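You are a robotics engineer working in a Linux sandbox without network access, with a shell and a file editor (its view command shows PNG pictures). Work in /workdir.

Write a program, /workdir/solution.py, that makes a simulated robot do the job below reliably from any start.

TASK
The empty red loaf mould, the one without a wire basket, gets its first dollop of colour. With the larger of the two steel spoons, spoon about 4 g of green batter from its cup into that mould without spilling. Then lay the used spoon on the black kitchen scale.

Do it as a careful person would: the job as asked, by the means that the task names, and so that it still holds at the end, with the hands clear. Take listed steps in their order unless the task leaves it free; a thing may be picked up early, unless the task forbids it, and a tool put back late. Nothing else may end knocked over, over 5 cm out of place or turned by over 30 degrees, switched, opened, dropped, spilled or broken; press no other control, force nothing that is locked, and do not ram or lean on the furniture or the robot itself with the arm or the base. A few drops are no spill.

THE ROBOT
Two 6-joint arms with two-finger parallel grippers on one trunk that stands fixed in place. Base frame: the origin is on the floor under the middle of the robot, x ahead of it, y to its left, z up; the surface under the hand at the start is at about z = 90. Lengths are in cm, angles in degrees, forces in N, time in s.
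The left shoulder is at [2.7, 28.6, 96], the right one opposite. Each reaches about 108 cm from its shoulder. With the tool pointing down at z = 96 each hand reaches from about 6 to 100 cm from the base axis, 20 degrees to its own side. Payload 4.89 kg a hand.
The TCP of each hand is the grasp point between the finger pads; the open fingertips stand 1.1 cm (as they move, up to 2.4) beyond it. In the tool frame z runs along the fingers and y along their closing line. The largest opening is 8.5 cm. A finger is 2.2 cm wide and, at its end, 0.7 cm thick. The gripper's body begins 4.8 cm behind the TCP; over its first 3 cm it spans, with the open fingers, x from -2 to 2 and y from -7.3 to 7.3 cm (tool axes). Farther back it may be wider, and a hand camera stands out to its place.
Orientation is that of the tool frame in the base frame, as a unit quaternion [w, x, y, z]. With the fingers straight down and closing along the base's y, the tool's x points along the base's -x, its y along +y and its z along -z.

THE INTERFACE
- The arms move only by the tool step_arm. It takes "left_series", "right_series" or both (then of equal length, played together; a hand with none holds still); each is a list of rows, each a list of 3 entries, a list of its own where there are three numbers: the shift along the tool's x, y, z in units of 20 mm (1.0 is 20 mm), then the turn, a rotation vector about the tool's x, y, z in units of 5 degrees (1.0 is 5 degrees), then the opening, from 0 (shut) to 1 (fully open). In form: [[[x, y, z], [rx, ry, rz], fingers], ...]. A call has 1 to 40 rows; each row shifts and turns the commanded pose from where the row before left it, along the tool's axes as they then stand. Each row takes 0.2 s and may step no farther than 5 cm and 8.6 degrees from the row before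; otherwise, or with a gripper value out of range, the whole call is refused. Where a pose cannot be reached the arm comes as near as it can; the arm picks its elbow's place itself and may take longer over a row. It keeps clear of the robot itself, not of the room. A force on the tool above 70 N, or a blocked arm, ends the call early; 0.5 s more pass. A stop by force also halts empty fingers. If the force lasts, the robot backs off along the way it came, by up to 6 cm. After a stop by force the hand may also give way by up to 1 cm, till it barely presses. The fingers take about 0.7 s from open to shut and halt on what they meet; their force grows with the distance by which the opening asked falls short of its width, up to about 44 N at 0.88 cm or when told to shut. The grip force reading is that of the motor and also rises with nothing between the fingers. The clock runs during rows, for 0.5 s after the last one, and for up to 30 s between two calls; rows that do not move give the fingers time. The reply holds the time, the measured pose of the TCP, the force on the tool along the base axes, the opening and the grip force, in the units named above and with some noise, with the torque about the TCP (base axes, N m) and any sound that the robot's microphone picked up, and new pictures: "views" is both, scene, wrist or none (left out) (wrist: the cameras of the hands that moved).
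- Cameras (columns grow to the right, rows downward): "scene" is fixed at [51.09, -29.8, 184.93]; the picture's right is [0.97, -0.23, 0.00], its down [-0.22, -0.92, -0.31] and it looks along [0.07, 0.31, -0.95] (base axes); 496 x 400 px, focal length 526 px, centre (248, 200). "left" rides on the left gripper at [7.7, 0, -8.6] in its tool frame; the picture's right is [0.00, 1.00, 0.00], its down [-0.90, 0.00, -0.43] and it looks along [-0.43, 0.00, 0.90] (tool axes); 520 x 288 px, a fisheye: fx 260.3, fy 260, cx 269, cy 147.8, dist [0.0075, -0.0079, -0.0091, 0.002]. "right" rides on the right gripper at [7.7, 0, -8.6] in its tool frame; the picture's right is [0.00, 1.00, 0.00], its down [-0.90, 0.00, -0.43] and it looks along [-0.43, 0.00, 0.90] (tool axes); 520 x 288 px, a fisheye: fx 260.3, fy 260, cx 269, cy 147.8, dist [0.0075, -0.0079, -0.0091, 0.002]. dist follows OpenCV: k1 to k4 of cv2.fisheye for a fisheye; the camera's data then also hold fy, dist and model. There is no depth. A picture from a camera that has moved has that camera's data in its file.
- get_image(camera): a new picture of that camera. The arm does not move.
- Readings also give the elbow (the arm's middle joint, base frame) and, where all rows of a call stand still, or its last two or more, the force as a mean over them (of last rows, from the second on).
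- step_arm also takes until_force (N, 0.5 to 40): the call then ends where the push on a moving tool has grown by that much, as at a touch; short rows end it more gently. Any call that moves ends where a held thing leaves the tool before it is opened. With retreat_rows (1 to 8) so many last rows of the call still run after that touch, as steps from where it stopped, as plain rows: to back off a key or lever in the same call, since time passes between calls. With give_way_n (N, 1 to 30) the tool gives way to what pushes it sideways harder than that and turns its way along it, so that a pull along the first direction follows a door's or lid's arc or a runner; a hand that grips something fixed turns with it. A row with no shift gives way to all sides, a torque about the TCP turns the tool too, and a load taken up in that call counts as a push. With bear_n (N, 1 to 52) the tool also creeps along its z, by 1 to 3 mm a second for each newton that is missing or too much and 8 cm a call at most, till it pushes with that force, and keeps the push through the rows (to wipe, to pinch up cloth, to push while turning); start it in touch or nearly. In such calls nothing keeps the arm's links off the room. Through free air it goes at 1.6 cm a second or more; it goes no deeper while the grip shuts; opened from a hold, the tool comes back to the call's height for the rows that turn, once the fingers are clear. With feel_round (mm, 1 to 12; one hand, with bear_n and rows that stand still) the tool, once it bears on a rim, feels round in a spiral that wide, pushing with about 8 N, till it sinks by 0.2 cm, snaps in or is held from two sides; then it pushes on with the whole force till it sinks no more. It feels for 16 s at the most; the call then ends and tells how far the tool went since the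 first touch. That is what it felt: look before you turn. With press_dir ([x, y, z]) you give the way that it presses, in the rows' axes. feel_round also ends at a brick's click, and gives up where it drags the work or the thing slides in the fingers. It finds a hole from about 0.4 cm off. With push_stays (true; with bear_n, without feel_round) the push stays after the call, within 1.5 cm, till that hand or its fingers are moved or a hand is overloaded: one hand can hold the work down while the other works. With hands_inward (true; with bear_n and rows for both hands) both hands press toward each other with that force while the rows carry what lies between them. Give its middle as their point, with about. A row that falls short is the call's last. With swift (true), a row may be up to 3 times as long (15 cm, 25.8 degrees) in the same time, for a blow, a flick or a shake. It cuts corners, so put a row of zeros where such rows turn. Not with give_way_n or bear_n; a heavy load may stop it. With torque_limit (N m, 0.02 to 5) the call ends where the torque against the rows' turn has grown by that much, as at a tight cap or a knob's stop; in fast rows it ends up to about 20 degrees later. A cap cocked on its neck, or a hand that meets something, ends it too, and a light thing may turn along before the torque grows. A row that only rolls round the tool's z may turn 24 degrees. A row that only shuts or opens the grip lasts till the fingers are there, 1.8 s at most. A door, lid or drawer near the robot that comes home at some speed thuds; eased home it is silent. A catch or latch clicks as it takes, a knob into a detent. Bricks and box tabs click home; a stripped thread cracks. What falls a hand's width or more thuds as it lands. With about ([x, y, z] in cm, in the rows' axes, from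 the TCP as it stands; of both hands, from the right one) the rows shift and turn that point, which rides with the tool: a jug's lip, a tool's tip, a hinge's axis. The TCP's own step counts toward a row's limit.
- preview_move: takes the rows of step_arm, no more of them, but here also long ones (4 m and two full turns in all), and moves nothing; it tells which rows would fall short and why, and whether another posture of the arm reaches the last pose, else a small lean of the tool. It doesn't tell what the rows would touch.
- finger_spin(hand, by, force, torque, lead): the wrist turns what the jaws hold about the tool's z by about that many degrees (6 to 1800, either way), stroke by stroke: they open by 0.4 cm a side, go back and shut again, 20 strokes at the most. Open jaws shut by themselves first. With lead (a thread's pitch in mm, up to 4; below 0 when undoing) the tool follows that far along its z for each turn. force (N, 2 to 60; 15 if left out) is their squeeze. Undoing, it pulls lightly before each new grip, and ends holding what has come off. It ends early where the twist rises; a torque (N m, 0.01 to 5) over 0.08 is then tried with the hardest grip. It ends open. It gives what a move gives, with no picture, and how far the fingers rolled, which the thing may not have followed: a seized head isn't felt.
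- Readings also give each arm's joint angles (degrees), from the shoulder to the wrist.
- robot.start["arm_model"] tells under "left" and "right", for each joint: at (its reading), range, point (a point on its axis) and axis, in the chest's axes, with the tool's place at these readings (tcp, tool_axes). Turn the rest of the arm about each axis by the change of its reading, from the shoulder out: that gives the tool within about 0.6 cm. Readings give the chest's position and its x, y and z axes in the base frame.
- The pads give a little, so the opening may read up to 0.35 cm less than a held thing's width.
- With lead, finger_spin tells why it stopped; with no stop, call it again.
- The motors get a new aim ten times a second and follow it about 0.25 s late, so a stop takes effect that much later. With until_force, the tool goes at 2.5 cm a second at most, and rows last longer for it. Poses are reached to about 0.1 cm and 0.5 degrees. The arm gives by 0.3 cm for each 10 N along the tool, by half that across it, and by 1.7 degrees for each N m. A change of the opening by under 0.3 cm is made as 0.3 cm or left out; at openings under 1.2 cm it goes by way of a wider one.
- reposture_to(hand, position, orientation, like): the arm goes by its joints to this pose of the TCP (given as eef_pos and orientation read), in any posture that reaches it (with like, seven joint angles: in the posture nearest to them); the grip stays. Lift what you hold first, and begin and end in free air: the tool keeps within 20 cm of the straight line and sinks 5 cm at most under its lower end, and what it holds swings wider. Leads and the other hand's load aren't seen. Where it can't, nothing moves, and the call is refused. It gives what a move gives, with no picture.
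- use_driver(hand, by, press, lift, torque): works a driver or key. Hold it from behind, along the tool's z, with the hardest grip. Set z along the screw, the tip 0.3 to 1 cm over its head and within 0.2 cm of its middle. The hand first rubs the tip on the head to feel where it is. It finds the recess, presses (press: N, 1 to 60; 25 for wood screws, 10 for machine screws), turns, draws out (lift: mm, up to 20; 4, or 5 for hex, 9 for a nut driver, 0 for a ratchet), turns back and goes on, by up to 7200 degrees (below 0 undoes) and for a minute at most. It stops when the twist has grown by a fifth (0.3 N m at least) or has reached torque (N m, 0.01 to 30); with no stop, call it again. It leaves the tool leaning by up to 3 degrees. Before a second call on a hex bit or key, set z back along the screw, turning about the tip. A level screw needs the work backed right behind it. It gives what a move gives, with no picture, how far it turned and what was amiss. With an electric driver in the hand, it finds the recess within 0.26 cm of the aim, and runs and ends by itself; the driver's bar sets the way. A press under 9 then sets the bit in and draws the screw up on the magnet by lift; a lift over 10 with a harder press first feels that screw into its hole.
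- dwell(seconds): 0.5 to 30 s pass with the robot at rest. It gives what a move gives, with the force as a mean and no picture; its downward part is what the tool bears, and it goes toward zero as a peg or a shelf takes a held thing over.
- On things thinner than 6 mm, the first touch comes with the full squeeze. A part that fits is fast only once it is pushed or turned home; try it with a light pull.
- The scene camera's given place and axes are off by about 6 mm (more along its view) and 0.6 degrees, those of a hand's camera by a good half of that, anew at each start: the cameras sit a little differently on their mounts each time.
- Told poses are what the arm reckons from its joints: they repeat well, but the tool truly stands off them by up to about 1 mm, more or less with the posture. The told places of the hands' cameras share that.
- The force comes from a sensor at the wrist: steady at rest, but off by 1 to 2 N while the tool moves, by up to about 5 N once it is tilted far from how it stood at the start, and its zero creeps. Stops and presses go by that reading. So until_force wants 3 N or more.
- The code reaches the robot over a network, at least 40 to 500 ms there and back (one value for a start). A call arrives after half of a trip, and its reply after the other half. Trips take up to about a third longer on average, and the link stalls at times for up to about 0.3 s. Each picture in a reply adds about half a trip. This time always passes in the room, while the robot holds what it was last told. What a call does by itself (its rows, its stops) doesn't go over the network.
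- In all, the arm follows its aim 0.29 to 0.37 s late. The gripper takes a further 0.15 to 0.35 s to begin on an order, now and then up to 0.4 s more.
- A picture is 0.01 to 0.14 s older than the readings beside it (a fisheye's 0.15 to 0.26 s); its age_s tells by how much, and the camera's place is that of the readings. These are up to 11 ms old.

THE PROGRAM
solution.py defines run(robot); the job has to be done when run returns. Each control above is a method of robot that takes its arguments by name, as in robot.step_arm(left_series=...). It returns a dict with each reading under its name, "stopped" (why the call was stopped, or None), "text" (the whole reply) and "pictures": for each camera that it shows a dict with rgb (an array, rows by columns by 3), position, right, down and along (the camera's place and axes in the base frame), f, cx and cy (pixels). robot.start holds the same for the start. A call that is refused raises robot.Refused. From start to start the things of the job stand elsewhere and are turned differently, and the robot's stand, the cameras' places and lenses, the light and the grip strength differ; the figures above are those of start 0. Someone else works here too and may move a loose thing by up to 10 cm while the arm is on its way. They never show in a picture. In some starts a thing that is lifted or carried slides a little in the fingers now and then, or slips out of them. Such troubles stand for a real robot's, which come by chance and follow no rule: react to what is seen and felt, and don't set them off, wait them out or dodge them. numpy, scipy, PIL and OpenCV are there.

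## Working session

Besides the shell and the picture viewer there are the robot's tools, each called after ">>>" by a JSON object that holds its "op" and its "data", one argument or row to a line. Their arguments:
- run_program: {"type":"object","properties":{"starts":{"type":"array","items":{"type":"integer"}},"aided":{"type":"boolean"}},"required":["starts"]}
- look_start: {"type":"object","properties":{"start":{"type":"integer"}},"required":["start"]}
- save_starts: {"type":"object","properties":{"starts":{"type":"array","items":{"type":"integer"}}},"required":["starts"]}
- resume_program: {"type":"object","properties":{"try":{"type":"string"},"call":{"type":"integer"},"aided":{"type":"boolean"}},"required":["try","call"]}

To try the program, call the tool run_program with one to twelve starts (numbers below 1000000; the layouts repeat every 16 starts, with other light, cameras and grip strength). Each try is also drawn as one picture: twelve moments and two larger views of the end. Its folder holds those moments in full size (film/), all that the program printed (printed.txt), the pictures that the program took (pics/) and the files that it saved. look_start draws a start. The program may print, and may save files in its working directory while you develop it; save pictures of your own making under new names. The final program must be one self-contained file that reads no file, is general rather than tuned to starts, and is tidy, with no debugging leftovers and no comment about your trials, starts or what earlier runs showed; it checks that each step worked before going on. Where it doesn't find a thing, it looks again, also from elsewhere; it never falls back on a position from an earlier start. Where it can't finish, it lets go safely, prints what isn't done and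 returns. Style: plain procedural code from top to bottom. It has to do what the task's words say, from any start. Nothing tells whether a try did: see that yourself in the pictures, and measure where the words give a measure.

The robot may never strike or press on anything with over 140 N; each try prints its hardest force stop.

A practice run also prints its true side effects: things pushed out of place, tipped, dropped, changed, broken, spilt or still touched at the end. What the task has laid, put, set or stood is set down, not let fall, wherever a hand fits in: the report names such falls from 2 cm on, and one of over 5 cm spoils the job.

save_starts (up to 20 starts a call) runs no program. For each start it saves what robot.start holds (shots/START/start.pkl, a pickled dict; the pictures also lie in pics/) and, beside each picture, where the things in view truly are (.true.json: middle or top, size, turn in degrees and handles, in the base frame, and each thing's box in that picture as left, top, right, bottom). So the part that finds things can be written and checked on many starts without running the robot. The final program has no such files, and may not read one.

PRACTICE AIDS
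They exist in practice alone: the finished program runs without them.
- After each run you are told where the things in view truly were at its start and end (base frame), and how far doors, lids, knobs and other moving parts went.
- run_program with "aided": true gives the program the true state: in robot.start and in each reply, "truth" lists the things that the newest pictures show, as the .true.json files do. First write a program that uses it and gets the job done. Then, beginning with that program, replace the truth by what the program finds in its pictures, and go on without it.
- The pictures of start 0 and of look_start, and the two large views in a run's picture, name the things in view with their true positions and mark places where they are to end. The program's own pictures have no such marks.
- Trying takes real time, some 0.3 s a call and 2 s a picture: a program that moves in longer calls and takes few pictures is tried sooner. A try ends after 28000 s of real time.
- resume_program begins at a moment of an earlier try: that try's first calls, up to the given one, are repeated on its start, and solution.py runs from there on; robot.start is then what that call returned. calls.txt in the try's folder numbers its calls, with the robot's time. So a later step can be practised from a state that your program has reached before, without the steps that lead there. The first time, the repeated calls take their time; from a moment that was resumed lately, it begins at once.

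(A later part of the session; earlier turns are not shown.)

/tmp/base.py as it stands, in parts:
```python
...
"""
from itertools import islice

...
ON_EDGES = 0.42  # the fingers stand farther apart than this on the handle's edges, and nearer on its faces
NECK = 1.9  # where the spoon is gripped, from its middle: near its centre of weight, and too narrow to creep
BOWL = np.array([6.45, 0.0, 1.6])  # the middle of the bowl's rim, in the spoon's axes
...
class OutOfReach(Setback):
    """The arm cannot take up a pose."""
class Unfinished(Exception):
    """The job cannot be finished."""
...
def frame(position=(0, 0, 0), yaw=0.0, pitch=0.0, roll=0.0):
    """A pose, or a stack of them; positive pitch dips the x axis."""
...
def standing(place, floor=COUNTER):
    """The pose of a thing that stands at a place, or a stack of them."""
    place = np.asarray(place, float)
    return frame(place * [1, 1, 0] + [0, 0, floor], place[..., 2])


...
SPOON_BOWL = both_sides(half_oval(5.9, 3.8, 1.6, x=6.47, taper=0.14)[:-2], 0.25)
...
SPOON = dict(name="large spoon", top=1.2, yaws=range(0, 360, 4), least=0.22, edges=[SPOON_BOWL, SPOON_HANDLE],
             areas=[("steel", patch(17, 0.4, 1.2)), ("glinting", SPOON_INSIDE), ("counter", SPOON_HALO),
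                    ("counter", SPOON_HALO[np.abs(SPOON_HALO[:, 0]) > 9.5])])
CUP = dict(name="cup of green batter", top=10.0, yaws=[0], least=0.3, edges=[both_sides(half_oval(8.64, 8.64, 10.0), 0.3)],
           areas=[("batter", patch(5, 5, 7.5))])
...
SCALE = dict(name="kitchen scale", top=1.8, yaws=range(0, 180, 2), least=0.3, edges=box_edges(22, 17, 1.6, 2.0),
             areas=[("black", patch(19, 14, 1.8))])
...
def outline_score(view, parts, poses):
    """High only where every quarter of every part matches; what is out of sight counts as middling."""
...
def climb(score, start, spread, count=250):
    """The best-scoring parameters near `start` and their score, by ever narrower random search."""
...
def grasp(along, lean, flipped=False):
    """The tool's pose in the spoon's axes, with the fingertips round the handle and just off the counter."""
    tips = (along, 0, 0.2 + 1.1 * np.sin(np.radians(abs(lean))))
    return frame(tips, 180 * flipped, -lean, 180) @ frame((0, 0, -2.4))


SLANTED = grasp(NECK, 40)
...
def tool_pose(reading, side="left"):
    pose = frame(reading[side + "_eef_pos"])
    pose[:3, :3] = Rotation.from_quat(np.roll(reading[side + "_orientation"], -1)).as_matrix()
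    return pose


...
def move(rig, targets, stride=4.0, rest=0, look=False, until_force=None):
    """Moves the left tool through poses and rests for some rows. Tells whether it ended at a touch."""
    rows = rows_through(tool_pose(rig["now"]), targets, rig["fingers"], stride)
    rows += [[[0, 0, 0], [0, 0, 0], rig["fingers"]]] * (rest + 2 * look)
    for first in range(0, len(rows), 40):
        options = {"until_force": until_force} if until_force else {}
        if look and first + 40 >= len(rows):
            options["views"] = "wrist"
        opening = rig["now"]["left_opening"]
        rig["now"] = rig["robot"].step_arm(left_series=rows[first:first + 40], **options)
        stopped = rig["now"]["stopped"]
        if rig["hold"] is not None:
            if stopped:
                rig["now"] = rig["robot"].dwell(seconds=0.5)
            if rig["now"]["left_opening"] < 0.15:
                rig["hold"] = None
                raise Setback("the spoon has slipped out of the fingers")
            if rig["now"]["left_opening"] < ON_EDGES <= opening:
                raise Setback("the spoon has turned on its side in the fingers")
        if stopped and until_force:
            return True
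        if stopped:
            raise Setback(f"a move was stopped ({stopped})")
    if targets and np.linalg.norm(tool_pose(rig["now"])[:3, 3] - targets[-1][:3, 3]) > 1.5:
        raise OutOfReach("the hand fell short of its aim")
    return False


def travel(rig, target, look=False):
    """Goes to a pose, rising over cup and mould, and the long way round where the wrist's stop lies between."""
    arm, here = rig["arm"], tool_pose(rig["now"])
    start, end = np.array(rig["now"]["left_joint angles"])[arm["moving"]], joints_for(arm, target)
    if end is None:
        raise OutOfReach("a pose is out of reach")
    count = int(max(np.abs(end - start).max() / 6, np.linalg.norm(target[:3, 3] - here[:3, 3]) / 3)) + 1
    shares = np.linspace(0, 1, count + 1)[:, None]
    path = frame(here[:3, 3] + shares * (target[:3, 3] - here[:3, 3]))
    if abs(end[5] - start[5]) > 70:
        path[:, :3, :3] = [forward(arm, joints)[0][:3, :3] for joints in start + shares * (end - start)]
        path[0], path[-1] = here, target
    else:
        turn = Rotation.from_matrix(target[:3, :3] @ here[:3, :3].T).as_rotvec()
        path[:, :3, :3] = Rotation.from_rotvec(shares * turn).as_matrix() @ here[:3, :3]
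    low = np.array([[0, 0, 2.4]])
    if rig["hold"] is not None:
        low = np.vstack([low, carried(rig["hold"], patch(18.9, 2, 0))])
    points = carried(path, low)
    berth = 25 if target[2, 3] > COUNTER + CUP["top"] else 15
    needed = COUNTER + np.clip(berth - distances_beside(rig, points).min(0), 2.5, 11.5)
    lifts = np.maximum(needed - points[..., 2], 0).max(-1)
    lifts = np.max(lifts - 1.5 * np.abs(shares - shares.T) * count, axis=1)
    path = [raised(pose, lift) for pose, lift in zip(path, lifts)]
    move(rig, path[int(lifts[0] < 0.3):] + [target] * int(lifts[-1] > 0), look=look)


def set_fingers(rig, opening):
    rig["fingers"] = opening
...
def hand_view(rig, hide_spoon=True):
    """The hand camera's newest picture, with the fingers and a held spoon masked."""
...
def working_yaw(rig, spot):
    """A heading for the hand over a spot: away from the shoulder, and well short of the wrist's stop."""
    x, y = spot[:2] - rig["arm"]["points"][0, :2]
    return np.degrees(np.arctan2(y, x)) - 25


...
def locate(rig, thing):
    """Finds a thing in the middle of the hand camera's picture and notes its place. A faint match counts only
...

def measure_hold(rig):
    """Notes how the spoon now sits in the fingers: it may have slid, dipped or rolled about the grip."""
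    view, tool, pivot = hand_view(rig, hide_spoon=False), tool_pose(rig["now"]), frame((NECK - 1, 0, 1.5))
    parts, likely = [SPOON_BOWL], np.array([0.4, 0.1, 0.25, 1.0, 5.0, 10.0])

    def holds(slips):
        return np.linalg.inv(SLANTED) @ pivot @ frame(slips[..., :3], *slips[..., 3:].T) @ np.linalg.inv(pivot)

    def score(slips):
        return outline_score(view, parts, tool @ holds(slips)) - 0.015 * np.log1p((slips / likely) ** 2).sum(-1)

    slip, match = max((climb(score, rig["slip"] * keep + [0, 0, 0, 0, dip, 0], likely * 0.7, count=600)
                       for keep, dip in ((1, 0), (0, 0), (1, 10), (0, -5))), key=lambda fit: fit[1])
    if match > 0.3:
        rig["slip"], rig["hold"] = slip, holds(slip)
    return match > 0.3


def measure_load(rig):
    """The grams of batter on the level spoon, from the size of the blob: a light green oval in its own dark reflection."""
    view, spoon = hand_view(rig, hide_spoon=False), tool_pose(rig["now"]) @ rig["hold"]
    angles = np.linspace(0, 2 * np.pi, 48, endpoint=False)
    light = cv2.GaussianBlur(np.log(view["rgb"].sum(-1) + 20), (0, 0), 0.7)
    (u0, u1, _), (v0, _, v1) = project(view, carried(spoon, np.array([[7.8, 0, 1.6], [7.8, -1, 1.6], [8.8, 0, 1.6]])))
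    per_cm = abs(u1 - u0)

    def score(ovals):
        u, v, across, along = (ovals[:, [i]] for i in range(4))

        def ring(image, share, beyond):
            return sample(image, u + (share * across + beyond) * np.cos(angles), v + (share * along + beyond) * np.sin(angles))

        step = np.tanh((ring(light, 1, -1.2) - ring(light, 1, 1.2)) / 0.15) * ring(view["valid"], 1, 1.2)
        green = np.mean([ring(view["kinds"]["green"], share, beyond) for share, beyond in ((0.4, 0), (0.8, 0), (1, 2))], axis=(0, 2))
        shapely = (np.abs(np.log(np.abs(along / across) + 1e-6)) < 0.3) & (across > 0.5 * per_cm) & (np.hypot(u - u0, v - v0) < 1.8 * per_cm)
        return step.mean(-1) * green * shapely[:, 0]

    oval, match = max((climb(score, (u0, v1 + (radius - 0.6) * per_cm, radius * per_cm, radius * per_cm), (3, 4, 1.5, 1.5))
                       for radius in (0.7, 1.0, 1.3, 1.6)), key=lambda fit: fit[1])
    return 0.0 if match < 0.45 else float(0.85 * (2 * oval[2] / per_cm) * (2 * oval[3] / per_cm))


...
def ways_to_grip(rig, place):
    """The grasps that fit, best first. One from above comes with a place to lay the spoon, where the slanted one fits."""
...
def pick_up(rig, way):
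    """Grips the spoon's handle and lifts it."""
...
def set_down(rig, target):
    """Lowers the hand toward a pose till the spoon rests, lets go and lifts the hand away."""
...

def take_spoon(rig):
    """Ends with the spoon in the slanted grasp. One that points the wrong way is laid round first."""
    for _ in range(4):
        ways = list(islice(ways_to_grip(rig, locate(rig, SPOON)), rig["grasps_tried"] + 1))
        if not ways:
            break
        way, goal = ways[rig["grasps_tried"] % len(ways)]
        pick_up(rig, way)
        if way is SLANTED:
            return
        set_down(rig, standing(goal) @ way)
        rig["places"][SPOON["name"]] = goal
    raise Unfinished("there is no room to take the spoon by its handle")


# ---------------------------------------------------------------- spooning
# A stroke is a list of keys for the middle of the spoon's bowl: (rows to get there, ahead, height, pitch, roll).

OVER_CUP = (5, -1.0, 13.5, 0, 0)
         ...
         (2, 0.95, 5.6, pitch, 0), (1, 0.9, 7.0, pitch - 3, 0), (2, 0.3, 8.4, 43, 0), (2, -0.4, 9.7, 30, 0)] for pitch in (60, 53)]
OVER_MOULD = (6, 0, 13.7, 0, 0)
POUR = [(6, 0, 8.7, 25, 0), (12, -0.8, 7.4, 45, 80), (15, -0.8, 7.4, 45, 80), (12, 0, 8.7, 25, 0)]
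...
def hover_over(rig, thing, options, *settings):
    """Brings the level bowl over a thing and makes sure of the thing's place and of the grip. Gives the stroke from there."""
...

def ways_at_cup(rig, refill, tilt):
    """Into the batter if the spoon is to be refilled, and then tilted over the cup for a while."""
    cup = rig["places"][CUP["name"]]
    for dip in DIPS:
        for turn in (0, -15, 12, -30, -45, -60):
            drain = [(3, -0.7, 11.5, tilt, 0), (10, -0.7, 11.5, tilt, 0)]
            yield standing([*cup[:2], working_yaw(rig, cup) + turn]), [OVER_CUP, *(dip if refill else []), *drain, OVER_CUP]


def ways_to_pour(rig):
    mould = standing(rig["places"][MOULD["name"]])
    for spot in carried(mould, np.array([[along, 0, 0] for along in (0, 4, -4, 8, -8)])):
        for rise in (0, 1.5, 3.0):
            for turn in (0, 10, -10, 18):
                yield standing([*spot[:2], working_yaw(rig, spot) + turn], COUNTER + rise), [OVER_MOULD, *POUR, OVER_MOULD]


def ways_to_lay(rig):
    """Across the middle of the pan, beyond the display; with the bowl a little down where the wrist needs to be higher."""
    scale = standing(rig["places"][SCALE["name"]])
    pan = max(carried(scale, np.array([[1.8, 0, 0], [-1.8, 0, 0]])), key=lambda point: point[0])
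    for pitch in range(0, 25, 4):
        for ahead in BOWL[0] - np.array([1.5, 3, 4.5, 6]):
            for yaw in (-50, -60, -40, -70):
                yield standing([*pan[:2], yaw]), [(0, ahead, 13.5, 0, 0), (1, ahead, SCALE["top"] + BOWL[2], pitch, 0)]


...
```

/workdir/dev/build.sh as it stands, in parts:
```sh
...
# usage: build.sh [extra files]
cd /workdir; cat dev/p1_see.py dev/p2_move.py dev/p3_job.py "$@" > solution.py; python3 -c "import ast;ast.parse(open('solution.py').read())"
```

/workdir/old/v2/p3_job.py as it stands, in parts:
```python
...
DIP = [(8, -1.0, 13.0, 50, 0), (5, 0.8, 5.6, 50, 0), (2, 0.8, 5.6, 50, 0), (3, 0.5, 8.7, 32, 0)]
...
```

```bash
cd /workdir; python3 - <<'E'
def sub(s,a,b):
    assert a in s, a
    return s.replace(a,b)
p='dev/p1_see.py'; s=open(p).read()
s=sub(s,"NECK = 1.9","NECK = 2.1"); s=sub(s,"from itertools import islice","from itertools import islice, product")
open(p,'w').write(s)
p='dev/p2_move.py'; s=open(p).read()
s=sub(s,'''    if targets and np.linalg.norm(tool_pose(rig["now"])[:3, 3] - targets[-1][:3, 3]) > 1.5:
        raise OutOfReach("the hand fell short of its aim")
''','')
s=sub(s,'''* int(lifts[-1] > 0), look=look)
''','''* int(lifts[-1] > 0), look=look)
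    if np.linalg.norm(tool_pose(rig["now"])[:3, 3] - target[:3, 3]) > 1.5:
        raise OutOfReach("the hand fell short of its aim")
''')
a=s.index("def measure_hold"); b=s.index("def measure_load")
s=s[:a]+'''def measure_hold(rig):
    """Notes how the spoon now sits in the fingers: it may have slid, dipped or rolled about its sloping neck."""
    view, tool = hand_view(rig, hide_spoon=False), tool_pose(rig["now"])
    neck, likely = frame((NECK - 1, 0, 1.5), pitch=-10), np.array([0.4, 0.08, 0.25, 0.3, 5.0, 12.0])

    def holds(slips):
        return np.linalg.inv(SLANTED) @ neck @ frame(slips[..., :3], *slips[..., 3:].T) @ np.linalg.inv(neck)

    def score(slips):
        return outline_score(view, [SPOON_BOWL], tool @ holds(slips)) - 0.015 * np.log1p((slips / likely) ** 2).sum(-1)

    guesses = [rig["slip"]] + [[0, 0, 0, 0, dip, roll] for dip, roll in ((0, -15), (0, 15), (10, 0))]
    slip, match = max((climb(score, guess, likely * 0.7, count=600) for guess in guesses), key=lambda fit: fit[1])
    if match > 0.3:
        rig["slip"], rig["hold"] = slip, holds(slip)
    return match > 0.3


'''+s[b:]
open(p,'w').write(s)
p='dev/p3_job.py'; s=open(p).read()
a=s.index("def take_spoon"); b=s.index("# ---------------------------------------------------------------- spooning")
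s=s[:a]+'''def take_spoon(rig):
    """Ends with the spoon in the slanted grasp. One that points the wrong way is laid round first, and one that
    leans far to a side is laid flat, since it would turn over in the fingers."""
    for attempt in range(5):
        ways = list(islice(ways_to_grip(rig, locate(rig, SPOON)), rig["grasps_tried"] + 1))
        if not ways:
            raise Unfinished("there is no room to take the spoon by its handle")
        way, goal = ways[rig["grasps_tried"] % len(ways)]
        pick_up(rig, way)
        if way is SLANTED and measure_hold(rig) and abs(rig["slip"][5]) < 10 + 3 * attempt:
            return
        set_down(rig, standing(goal) @ frame(roll=-np.clip(rig["slip"][5], -15, 15)) @ way)
        rig["places"][SPOON["name"]] = goal
    raise Unfinished("the spoon does not sit well in the fingers")


'''+s[b:]
a=s.index("DIPS = "); b=s.index("OVER_MOULD = ")
s=s[:a]+'''DIP = [(6, -0.3, 12.0, 40, 0), (3, 0.4, 8.6, 53, 0), (2, 1.0, 6.8, 55, 0), (2, 1.1, 5.3, 51, 0), (2, 1.1, 5.3, 50, 0),
       (1, 1.1, 6.8, 48, 0), (1, 0.7, 8.2, 42, 0), (1, -0.2, 9.6, 35, 0)]
'''+s[b:]
a=s.index("def ways_at_cup"); b=s.index("def ways_to_pour")
s=s[:a]+'''def ways_at_cup(rig, refill, tilt):
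    """Into the batter if the spoon is to be refilled, and then tilted over the cup for a while."""
    cup, drain = rig["places"][CUP["name"]], [(3, -0.7, 11.5, tilt, 0), (10, -0.7, 11.5, tilt, 0)]
    for turn in (0, -15, 12, -30, -45, -60):
        yield standing([*cup[:2], working_yaw(rig, cup) + turn]), [OVER_CUP, *(DIP if refill else []), *drain, OVER_CUP]


'''+s[b:]
s=sub(s,'''    for pitch in range(0, 25, 4):
        for ahead in BOWL[0] - np.array([1.5, 3, 4.5, 6]):
            for yaw in (-50, -60, -40, -70):
                yield standing([*pan[:2], yaw]), [(0, ahead, 13.5, 0, 0), (1, ahead, SCALE["top"] + BOWL[2], pitch, 0)]''','''    for pitch, back in sorted(product(range(0, 25, 4), (1.5, 3, 4.5, 6)), key=lambda way: way[0] + 3 * way[1]):
        for yaw in (-50, -60, -40, -70):
            yield standing([*pan[:2], yaw]), [(0, BOWL[0] - back, 13.5, 0, 0), (1, BOWL[0] - back, SCALE["top"] + BOWL[2], pitch, 0)]''')
open(p,'w').write(s)
E
dev/build.sh; cp solution.py /tmp/base.py; python3 dev/t_plan2.py; sed -i 's/for dip in DIPS:/for dip in [DIP]:/' /tmp/t2.py; python3 /tmp/t2.py;  SLIP=0.02 python3 dev/mock.py 0 1 2 6 7 8 11 15
cat > dev/x5.py <<'E'

def scoop(rig):
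    k = int(rig["robot"].start["pictures"]["scene"]["rgb"][::7, ::7].sum()) % 3
    for refill, tilt in [(True, 22), (True, 30), (True, 37), (True, (22, 30, 37)[k])]:
        move(rig, hover_over(rig, CUP, ways_at_cup, refill, tilt), look=True)
        measure_hold(rig); print("tilt", tilt, end=" "); measure_load(rig)
def pour(rig):
    rig["tipped"] = rig["served"] = True
E
dev/build.sh dev/dbg.py dev/x5.py; python3 dev/mock.py 3
```

```text
0 dip yaw -69.0 0.812304916521472
0 4 lay [ 75.2 -18.7   0. ] [5.2 8.3 0. ]
6 1 lay [ 77.8 -39.7   0. ] [ 2.8 -7.7  0. ]
6 3 lay [ 77.1 -39.8   0. ] [ 2.1 -7.8  0. ]
6 4 lay [ 76.3 -38.1   0. ] [ 1.3 -6.1  0. ]
7 dip yaw -79.0 0.8123049165214737
7 3 dip [ 74.9  -7.5 135. ] [5.6 1.7 0. ]
13 1 lay [ 89.3 -25.2   0. ] [ 9.3 -3.2  0. ]
14 dip yaw -66.0 0.8123049165214751
15 dip yaw -63.0 0.812304916521472
15 2 lay [ 83.6 -34.    0. ] [ 8.6 -2.   0. ]
15 4 dip [ 72.6 -10.7   3. ] [ 7.3 -6.2  0. ]
{'dip': (69, np.int64(2), np.int64(2)), 'pour': (72, np.int64(0), np.int64(0)), 'lay': (80, np.int64(6), np.int64(6))}
[2.6 2.6 2.6 2.6 2.6 2.6 2.6 2.4 2.3 2.3 2.2 2.3 2.2 2.  1.9 1.8 1.7 1.6
 1.4 1.2 1.  0.8 0.7 0.6 0.5 0.4 0.4 0.4 0.4 0.4 0.4 0.5 0.4 0.6 1.1 1.5
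 1.6 1.6 1.6 1.7 1.9 2.  2.  1.9 1.8 1.7 1.6 1.5 1.6 1.7 1.8 1.9 2.  2.1
 2.2 2.3 2.5 2.6]
0 t 159 calls 58 worst (np.float64(0.6), 153) unreach 0 end [  0.8   1.2 -50. ] ['Setback: a move was stopped (left)', 'Setback: the spoon has slipped out of the fin'] The batter
1 t 114 calls 37 worst (np.float64(0.4), 108) unreach 0 end [  1.3   1.4 -70. ] [] The batter
2 t 119 calls 37 worst (np.float64(0.8), 86) unreach 0 end [  1.    1.3 -60. ] [] The batter
6 t 112 calls 36 worst (np.float64(0.8), 78) unreach 0 end [  0.8   1.1 -50. ] ['Setback: the spoon has slipped out of the fin'] The batter
7 t 194 calls 67 worst (np.float64(0.8), 161) unreach 0 end [  0.8   1.2 -50. ] ['Setback: the spoon has slipped out of the fin', 'Setback: the spoon has slipped out of the fin', 'Setback: a move was stopped (left)'] The batter
8 t 118 calls 37 worst (np.float64(0.8), 85) unreach 0 end [  0.8   1.2 -50. ] ['Setback: the spoon has slipped out of the fin'] The batter
11 t 119 calls 38 worst (np.float64(0.8), 87) unreach 0 end [  0.8   1.1 -50. ] [] The batter
15 t 152 calls 48 worst (-100.0, 150) unreach 1 end [  0.8   1.2 -50. ] ['Setback: the spoon has slipped out of the fin'] The batter
3 t 85 calls 25 worst (np.float64(0.8), 67) unreach 0 end [  0.8   1.2 -50. ] ['tilt 22', 'load 0.00', 'tilt 30', 'tilt 37', 'tilt 30'] The batter
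```

```bash
cd /workdir; ls; ls dev runs | head -100; wc -l dev/p*.py solution.py
```

```text
dev
old
pics
runs
shots
solution.py
start0
v
dev:
build.sh
crop.py
dbg.py
e1.py
e2.py
e3.py
e4.py
e5.py
e6.py
e7.py
fake.py
geo.py
k1.py
lib.py
mock.py
mont.py
mosaic.py
p1_see.py
p2_move.py
p3_job.py
see.py
t_dip.py
t_far.py
t_fing.py
t_hold.py
t_hold2.py
t_load0.py
t_near.py
t_near2.py
t_plan.py
t_plan2.py
t_scene.py
t_tmpl.py
t_tune.py
truths.py
v_dump.py
v_false.py
v_sp.py
x1.py
x2.py
x3.py
x4.py
x5.py

runs:
002_start0
003_start13
004_start3
005_start25
006_start25
007_start25
008_start25
011_start0
011_start11
011_start14
011_start2
011_start5
011_start8
012_start16
012_start18
012_start21
012_start24
012_start27
012_start29
013_start24
014_start25
015_start18
015_start24
015_start29
015_start32
015_start33
015_start36
015_start38
015_start39
015_start42
015_start44
015_start47
015_start5
016_start24
016_start29
016_start32
016_start33
016_start39
016_start5
017_start0
017_start13
017_start19
017_start25
017_start3
017_start47
017_start7
017_start9
018_start0
018_start13
018_start19
018_start25
018_start3
018_start47
018_start7
  262 dev/p1_see.py
  292 dev/p2_move.py
  291 dev/p3_job.py
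  917 solution.py
 1762 total
```

```bash
cd /workdir; cat dev/p1_see.py | cut -c1-220
```

```text
"""Spoons about 4 g of green batter into the empty loaf mould, then lays the spoon on the kitchen scale.

The left hand does the work. Lengths are in cm and angles in degrees. A pose is a 4 x 4 matrix; a place is
(x, y, yaw) on the counter. `rig` holds the robot, its newest reading and what is known about the things.
"""
from itertools import islice, product

import cv2
import numpy as np
from scipy import fft
from scipy.spatial.transform import Rotation

WANTED_GRAMS = 4.0
COUNTER = 90.0
WORK_AREA = np.array([75.0, 15.0]), (30, 60)  # its middle and half its size
SWEEPS = [[(70, 45), (70, 15), (72, -18)], [(68, 65), (88, 55), (88, 25), (88, -8)]]
NOT_YET_SEEN = (-1000, 0, 0)
RIGHT_HAND_REST = np.array([36.0, -58.0, 120.0])
LIFT = 13.0  # a height that clears cup and mould
AJAR = 0.35  # the opening for going round the spoon's handle
ON_EDGES = 0.42  # the fingers stand farther apart than this on the handle's edges, and nearer on its faces
NECK = 2.1  # where the spoon is gripped, from its middle: near its centre of weight, and too narrow to creep
BOWL = np.array([6.45, 0.0, 1.6])  # the middle of the bowl's rim, in the spoon's axes

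# The hand in the tool's axes: its camera, balls (x, y, z, radius) that enclose it, and the hulls of a finger.
CAMERA_AT = np.array([7.7, 0.0, -8.6])
FINGER_BALLS = np.array([[0, 1.9, 1.3, 1.3], [0, 3.3, -2.2, 1.9], [0, 4.8, -5.0, 1.4], [0, 5.6, -7.1, 1.4]])
HAND_BALLS = np.vstack([FINGER_BALLS, FINGER_BALLS * [1, -1, 1, 1],
                        [0, 0, -10, 4.3], [7.7, 0, -9.5, 3.5], [0, 0, -17, 4.5], [0, 0, -24, 6]])
FINGER_HULLS = [np.array([[x, y, z] for x in (-1.1, 1.1) for y, z in ((1.5, 2.3), (2.3, 2.3), (2.8, 1), (2.9, -3), (1.5, -3))]),
                np.array([[x, y, z] for x in (-2.0, 1.6) for y, z in ((1.4, -2), (4.3, -1.9), (6.5, -7), (0, -7), (0, -4.8))])]


class Setback(Exception):
    """A step went wrong in a way that another look and another go can mend."""


class OutOfReach(Setback):
    """The arm cannot take up a pose."""


class Unfinished(Exception):
    """The job cannot be finished."""


# ---------------------------------------------------------------- geometry

def frame(position=(0, 0, 0), yaw=0.0, pitch=0.0, roll=0.0):
    """A pose, or a stack of them; positive pitch dips the x axis."""
    angles = np.stack(np.broadcast_arrays(yaw, pitch, roll), -1)
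    pose = np.zeros(np.broadcast_shapes(np.shape(position)[:-1], angles.shape[:-1]) + (4, 4))
    pose[..., :3, :3] = Rotation.from_euler("ZYX", angles, degrees=True).as_matrix()
    pose[..., :3, 3], pose[..., 3, 3] = position, 1
    return pose


def standing(place, floor=COUNTER):
    """The pose of a thing that stands at a place, or a stack of them."""
    place = np.asarray(place, float)
    return frame(place * [1, 1, 0] + [0, 0, floor], place[..., 2])


def carried(pose, points):
    """Points given in a pose's own axes, in the base frame."""
    return points @ pose[..., :3, :3].swapaxes(-1, -2) + pose[..., None, :3, 3]


def outline(corners, spacing):
    """Evenly spaced points along a polyline, and a second set a little farther along it."""
    corners = np.asarray(corners, float)
    steps = np.diff(corners, axis=0)
    ends = np.r_[0, np.cumsum(np.linalg.norm(steps, axis=1))]
    at = np.arange(spacing / 2, ends[-1], spacing)
    piece = np.searchsorted(ends, at) - 1
    tangents = steps[piece] / np.diff(ends)[piece, None]
    points = corners[piece] + tangents * (at - ends[piece])[:, None]
    return np.stack([points, points + 0.1 * tangents])


def both_sides(corners, spacing):
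    half = outline(corners, spacing)
    return np.concatenate([half, half * [1, -1, 1]], axis=1)


def half_oval(length, width, z, x=0.0, taper=0.0):
    angle = np.linspace(0, np.pi, 25)
    return np.column_stack([x + length / 2 * np.cos(angle), width / 2 * np.sin(angle) * (1 - taper * np.cos(angle)), np.full(25, z)])


def box_edges(length, width, z, corner):
    a, b = length / 2, width / 2
    ends = [outline([[x, corner - b, z], [x, b - corner, z]], 0.4) for x in (-a, a)]
    return [both_sides([[corner - a, b, z], [a - corner, b, z]], 0.6), np.concatenate(ends, axis=1)]


def patch(length, width, z, counts=(13, 5)):
    xs, ys = np.meshgrid(np.linspace(-0.5, 0.5, counts[0]) * length, np.linspace(-0.5, 0.5, counts[1]) * width)
    return np.column_stack([xs.ravel(), ys.ravel(), np.full(xs.size, z)])


# ---------------------------------------------------------------- what the things look like
# Each has its edges, in parts that must all match, and areas that must show a certain kind of surface.

SPOON_BOWL = both_sides(half_oval(5.9, 3.8, 1.6, x=6.47, taper=0.14)[:-2], 0.25)
SPOON_HANDLE = both_sides([[-9.4, 0, 0.3], [-9.3, 0.35, 0.3], [-8.9, 0.56, 0.25], [-6.5, 0.57, 0.2], [-5, 0.52, 0.4],
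                           [-3, 0.44, 0.75], [0, 0.3, 1.35], [2, 0.24, 1.7], [3, 0.27, 1.65]], 0.3)
SPOON_INSIDE = both_sides(half_oval(4.8, 2.9, 1.5, x=6.47), 0.3)[0]
SPOON_HALO = both_sides([[-11, 0, 0], [-10.5, 1.8, 0], [2, 1.8, 0], [4.5, 3.4, 0], [9, 3.2, 0], [11.2, 1.2, 0], [11.2, 0, 0]], 0.6)[0]

SPOON = dict(name="large spoon", top=1.2, yaws=range(0, 360, 4), least=0.22, edges=[SPOON_BOWL, SPOON_HANDLE],
             areas=[("steel", patch(17, 0.4, 1.2)), ("glinting", SPOON_INSIDE), ("counter", SPOON_HALO),
                    ("counter", SPOON_HALO[np.abs(SPOON_HALO[:, 0]) > 9.5])])
CUP = dict(name="cup of green batter", top=10.0, yaws=[0], least=0.3, edges=[both_sides(half_oval(8.64, 8.64, 10.0), 0.3)],
           areas=[("batter", patch(5, 5, 7.5))])
MOULD = dict(name="empty mould", top=9.5, yaws=range(0, 180, 2), least=0.45, edges=box_edges(30.8, 10.4, 9.5, 0.2),
             areas=[("red", patch(28, 8, 9.5))])
SCALE = dict(name="kitchen scale", top=1.8, yaws=range(0, 180, 2), least=0.3, edges=box_edges(22, 17, 1.6, 2.0),
             areas=[("black", patch(19, 14, 1.8))])
SPOON_ON_PAN = dict(SPOON, least=0.25, areas=[SPOON["areas"][0], ("black", SPOON_HALO[np.abs(SPOON_HALO[:, 0]) < 7])])

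OPEN_PADS = np.concatenate([both_sides([[1.1, 4.97, 1], [1.1, 4.26, 1], [-1.1, 4.26, 1], [-1.1, 4.26, -2.6]], 0.15),
                            both_sides([[1.1, 4.44, 1], [1.1, 4.44, -2.6], [1.1, 4.97, -2.6], [1.1, 4.97, 1]], 0.15)], axis=1)


# ---------------------------------------------------------------- seeing

def ramp(value, zero, one):
    return np.clip((value - zero) / (one - zero), 0, 1)


def project(view, points):
    x, y, z = np.moveaxis((points - view["position"]) @ view["axes"], -1, 0)
    if "dist" in view:
        radius = np.hypot(x, y) + 1e-9
        angle = np.arctan2(radius, z)
        gain = angle * np.polyval([*view["dist"][::-1], 1], angle ** 2) / radius
    else:
        gain = 1 / np.maximum(z, 1e-3)
    return view["cx"] + view["f"] * gain * x, view["cy"] + view.get("fy", view["f"]) * gain * y


def sample(image, u, v):
    flat = [np.asarray(c, np.float32).reshape(-1, np.shape(c)[-1]) for c in (u, v)]
    return cv2.remap(np.asarray(image, np.float32), *flat, cv2.INTER_LINEAR).reshape(np.shape(u) + image.shape[2:])


def edge_field(rgb, valid, faintest=3):
    """Per pixel the cosine and sine of twice the edge's direction, fading where the contrast is only grain."""
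    smooth = cv2.GaussianBlur(np.sqrt(rgb + 4), (0, 0), 0.8)
    gx, gy = cv2.Sobel(smooth, cv2.CV_32F, 1, 0), cv2.Sobel(smooth, cv2.CV_32F, 0, 1)
    xx, yy, xy = (gx * gx).sum(-1), (gy * gy).sum(-1), (gx * gy).sum(-1)
    grain = faintest * np.median((xx + yy)[valid]) if valid.any() else 1.0
    return (np.dstack([yy - xx, -2 * xy]) * (valid / (xx + yy + grain + 1e-3))[..., None]).astype(np.float32)


def make_view(picture, hidden=None):
    """A picture with its colours balanced on the grey counter, its edges, and maps of the kinds of surface."""
    rgb = picture["rgb"].astype(np.float32)
    v, u = np.indices(rgb.shape[:2])
    valid = (np.minimum(u, u[:, ::-1]) > 1) & (np.minimum(v, v[::-1]) > 1)
    if "dist" in picture:
        valid &= np.hypot(u - picture["cx"], v - picture["cy"]) < 272
    if hidden is not None:
        valid &= ~hidden
    greys = rgb[valid & (rgb.min(-1) > 0.65 * rgb.max(-1)) & (rgb.min(-1) > 45) & (rgb.max(-1) < 240)]
    if len(greys) > 500:
        rgb = rgb * np.float32(128 / np.median(greys, axis=0))
    field = edge_field(rgb, valid)
    r, g, b = np.moveaxis(rgb, -1, 0)
    green = ramp((g - np.maximum(r, b)) / (g + 12), 0.12, 0.27)
    red = ramp((r - g) / (r + 6), 0.15, 0.3) * (b > 0.8 * g - 3)
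    grey = ramp(np.ptp(rgb, axis=-1) / (rgb.max(-1) + 20), 0.33, 0.2)
    black = ramp(rgb.max(-1), 96, 64) * (1 - red)
    plain = ramp(cv2.GaussianBlur(np.linalg.norm(field, axis=-1), (0, 0), 1.5), 0.7, 0.45)
    steel = np.maximum(grey, green)
    glinting = steel * ramp(cv2.GaussianBlur(np.linalg.norm(edge_field(rgb, valid, 30), axis=-1), (0, 0), 1.5), 0.08, 0.3)
    batter = cv2.dilate(green, np.ones((15, 15))) * np.maximum(green, ramp(g, 130, 170))
    kinds = dict(green=green, batter=batter, red=red, black=black, steel=steel, glinting=glinting, counter=plain * grey * ramp(g, 30, 50))
    return dict(picture, axes=np.column_stack([picture["right"], picture["down"], picture["along"]]), rgb=rgb, field=field,
                valid=valid.astype(np.float32), kinds={name: np.float32(kind * valid) for name, kind in kinds.items()})


def edge_match(view, edges, poses):
    """For each pose and each point of `edges`, how well the picture has an edge along it, and whether it is in sight."""
    (u, v), (u2, v2) = (project(view, carried(poses, points)) for points in edges)
    angle = 2 * np.arctan2(v2 - v, u2 - u)
    field = sample(view["field"], u, v)
    return field[..., 0] * np.cos(angle) + field[..., 1] * np.sin(angle), sample(view["valid"], u, v)


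def edge_score(view, edges, poses):
    """The mean match of the edges in sight."""
    match, seen = edge_match(view, edges, poses)
    return match.mean(-1) / np.maximum(seen.mean(-1), 0.3)


def outline_score(view, parts, poses):
    """High only where every quarter of every part matches; what is out of sight counts as middling."""
    quarters = []
    for part in parts:
        match, seen = edge_match(view, part, poses)
        quarters += [piece.mean(-1) for piece in np.array_split(match + 0.3 * (1 - seen), 4, axis=-1)]
    return np.exp(np.log(np.maximum(quarters, 0.04)).mean(0))


def area_share(view, kind, points, poses):
    u, v = project(view, carried(poses, points))
    return sample(view["kinds"][kind], u, v).mean(-1) / np.maximum(sample(view["valid"], u, v).mean(-1), 0.3)


def climb(score, start, spread, count=250):
    """The best-scoring parameters near `start` and their score, by ever narrower random search."""
    random = np.random.default_rng(0)
    best, spread = np.array(start, float), np.array(spread, float)
    for _ in range(7):
        tries = np.vstack([best, best + spread * random.normal(size=(count, len(best)))])
        scores = score(tries)
        order = np.argsort(-scores)
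        best, spread = tries[order[0]], 0.35 * spread + 0.5 * tries[order[:count // 15]].std(0)
    return best, scores[order[0]]


def refine(view, thing, guess, floor=COUNTER):
    """The place near `guess` where a thing matches the view best, and how well."""
    def score(places):
        poses = standing(places, floor)
        shares = [area_share(view, kind, points, poses) for kind, points in thing["areas"]]
        return outline_score(view, thing["edges"], poses) * np.prod(shares, axis=0)

    return climb(score, guess, [0.35, 0.35, 1.5 * (len(thing["yaws"]) > 1)])


def find(view, thing, centre, reach, floor=COUNTER):
    """The three best matches of a thing within `reach` (x, y) of `centre`, as (place, score), best first."""
    cell, size = 0.25, max(np.abs(part[0, :, :2]).max() for part in thing["edges"]) + 3
    xs, ys = (c + np.arange(-r - size, r + size, cell) for c, r in zip(centre, reach))
    grid = np.dstack([*np.meshgrid(xs, ys), np.full((len(ys), len(xs)), floor + thing["top"])])
    u, v = project(view, grid)
    valid = cv2.erode(sample(view["valid"], u, v), np.ones((5, 5))) > 0.99
    shape = [fft.next_fast_len(n) for n in valid.shape]
    edges = fft.fft2(edge_field(sample(view["rgb"], u, v), valid).view(np.complex64)[..., 0], shape)
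    kinds = {kind: fft.fft2(np.where(valid, sample(view["kinds"][kind], u, v), 0.5), shape) for kind, _ in thing["areas"]}

    def correlate(spectrum, points, weights):
        stencil = np.zeros(shape, np.complex64)
        np.add.at(stencil, tuple(np.round(points[:, 1::-1].T / cell).astype(int)), weights / len(points))
        return np.maximum(fft.ifft2(spectrum * np.conj(fft.fft2(stencil))).real[:len(ys), :len(xs)], 0.01)

    best, best_yaw = np.zeros(valid.shape), np.zeros(valid.shape)
    for yaw in thing["yaws"]:
        turn = frame(yaw=yaw)
        parts = [correlate(edges, p, ((q - p) @ [10, 10j, 0]) ** 2) for p, q in (carried(turn, part) for part in thing["edges"])]
        shares = [correlate(kinds[kind], carried(turn, points), 1.0) for kind, points in thing["areas"]]
        score = np.prod(parts, axis=0) ** (1 / len(parts)) * np.prod(shares, axis=0)
        best, best_yaw = np.maximum(best, score), np.where(score > best, yaw, best_yaw)
    best[(np.abs(grid[..., :2] - centre[:2]) > reach).any(-1)] = 0
    found = []
    for _ in range(3):
        peak = np.unravel_index(best.argmax(), best.shape)
        found.append(refine(view, thing, [*grid[peak][:2], best_yaw[peak]], floor))
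        best[np.linalg.norm(grid - grid[peak], axis=-1) < 3] = 0
    return sorted(found, key=lambda match: -match[1])
```

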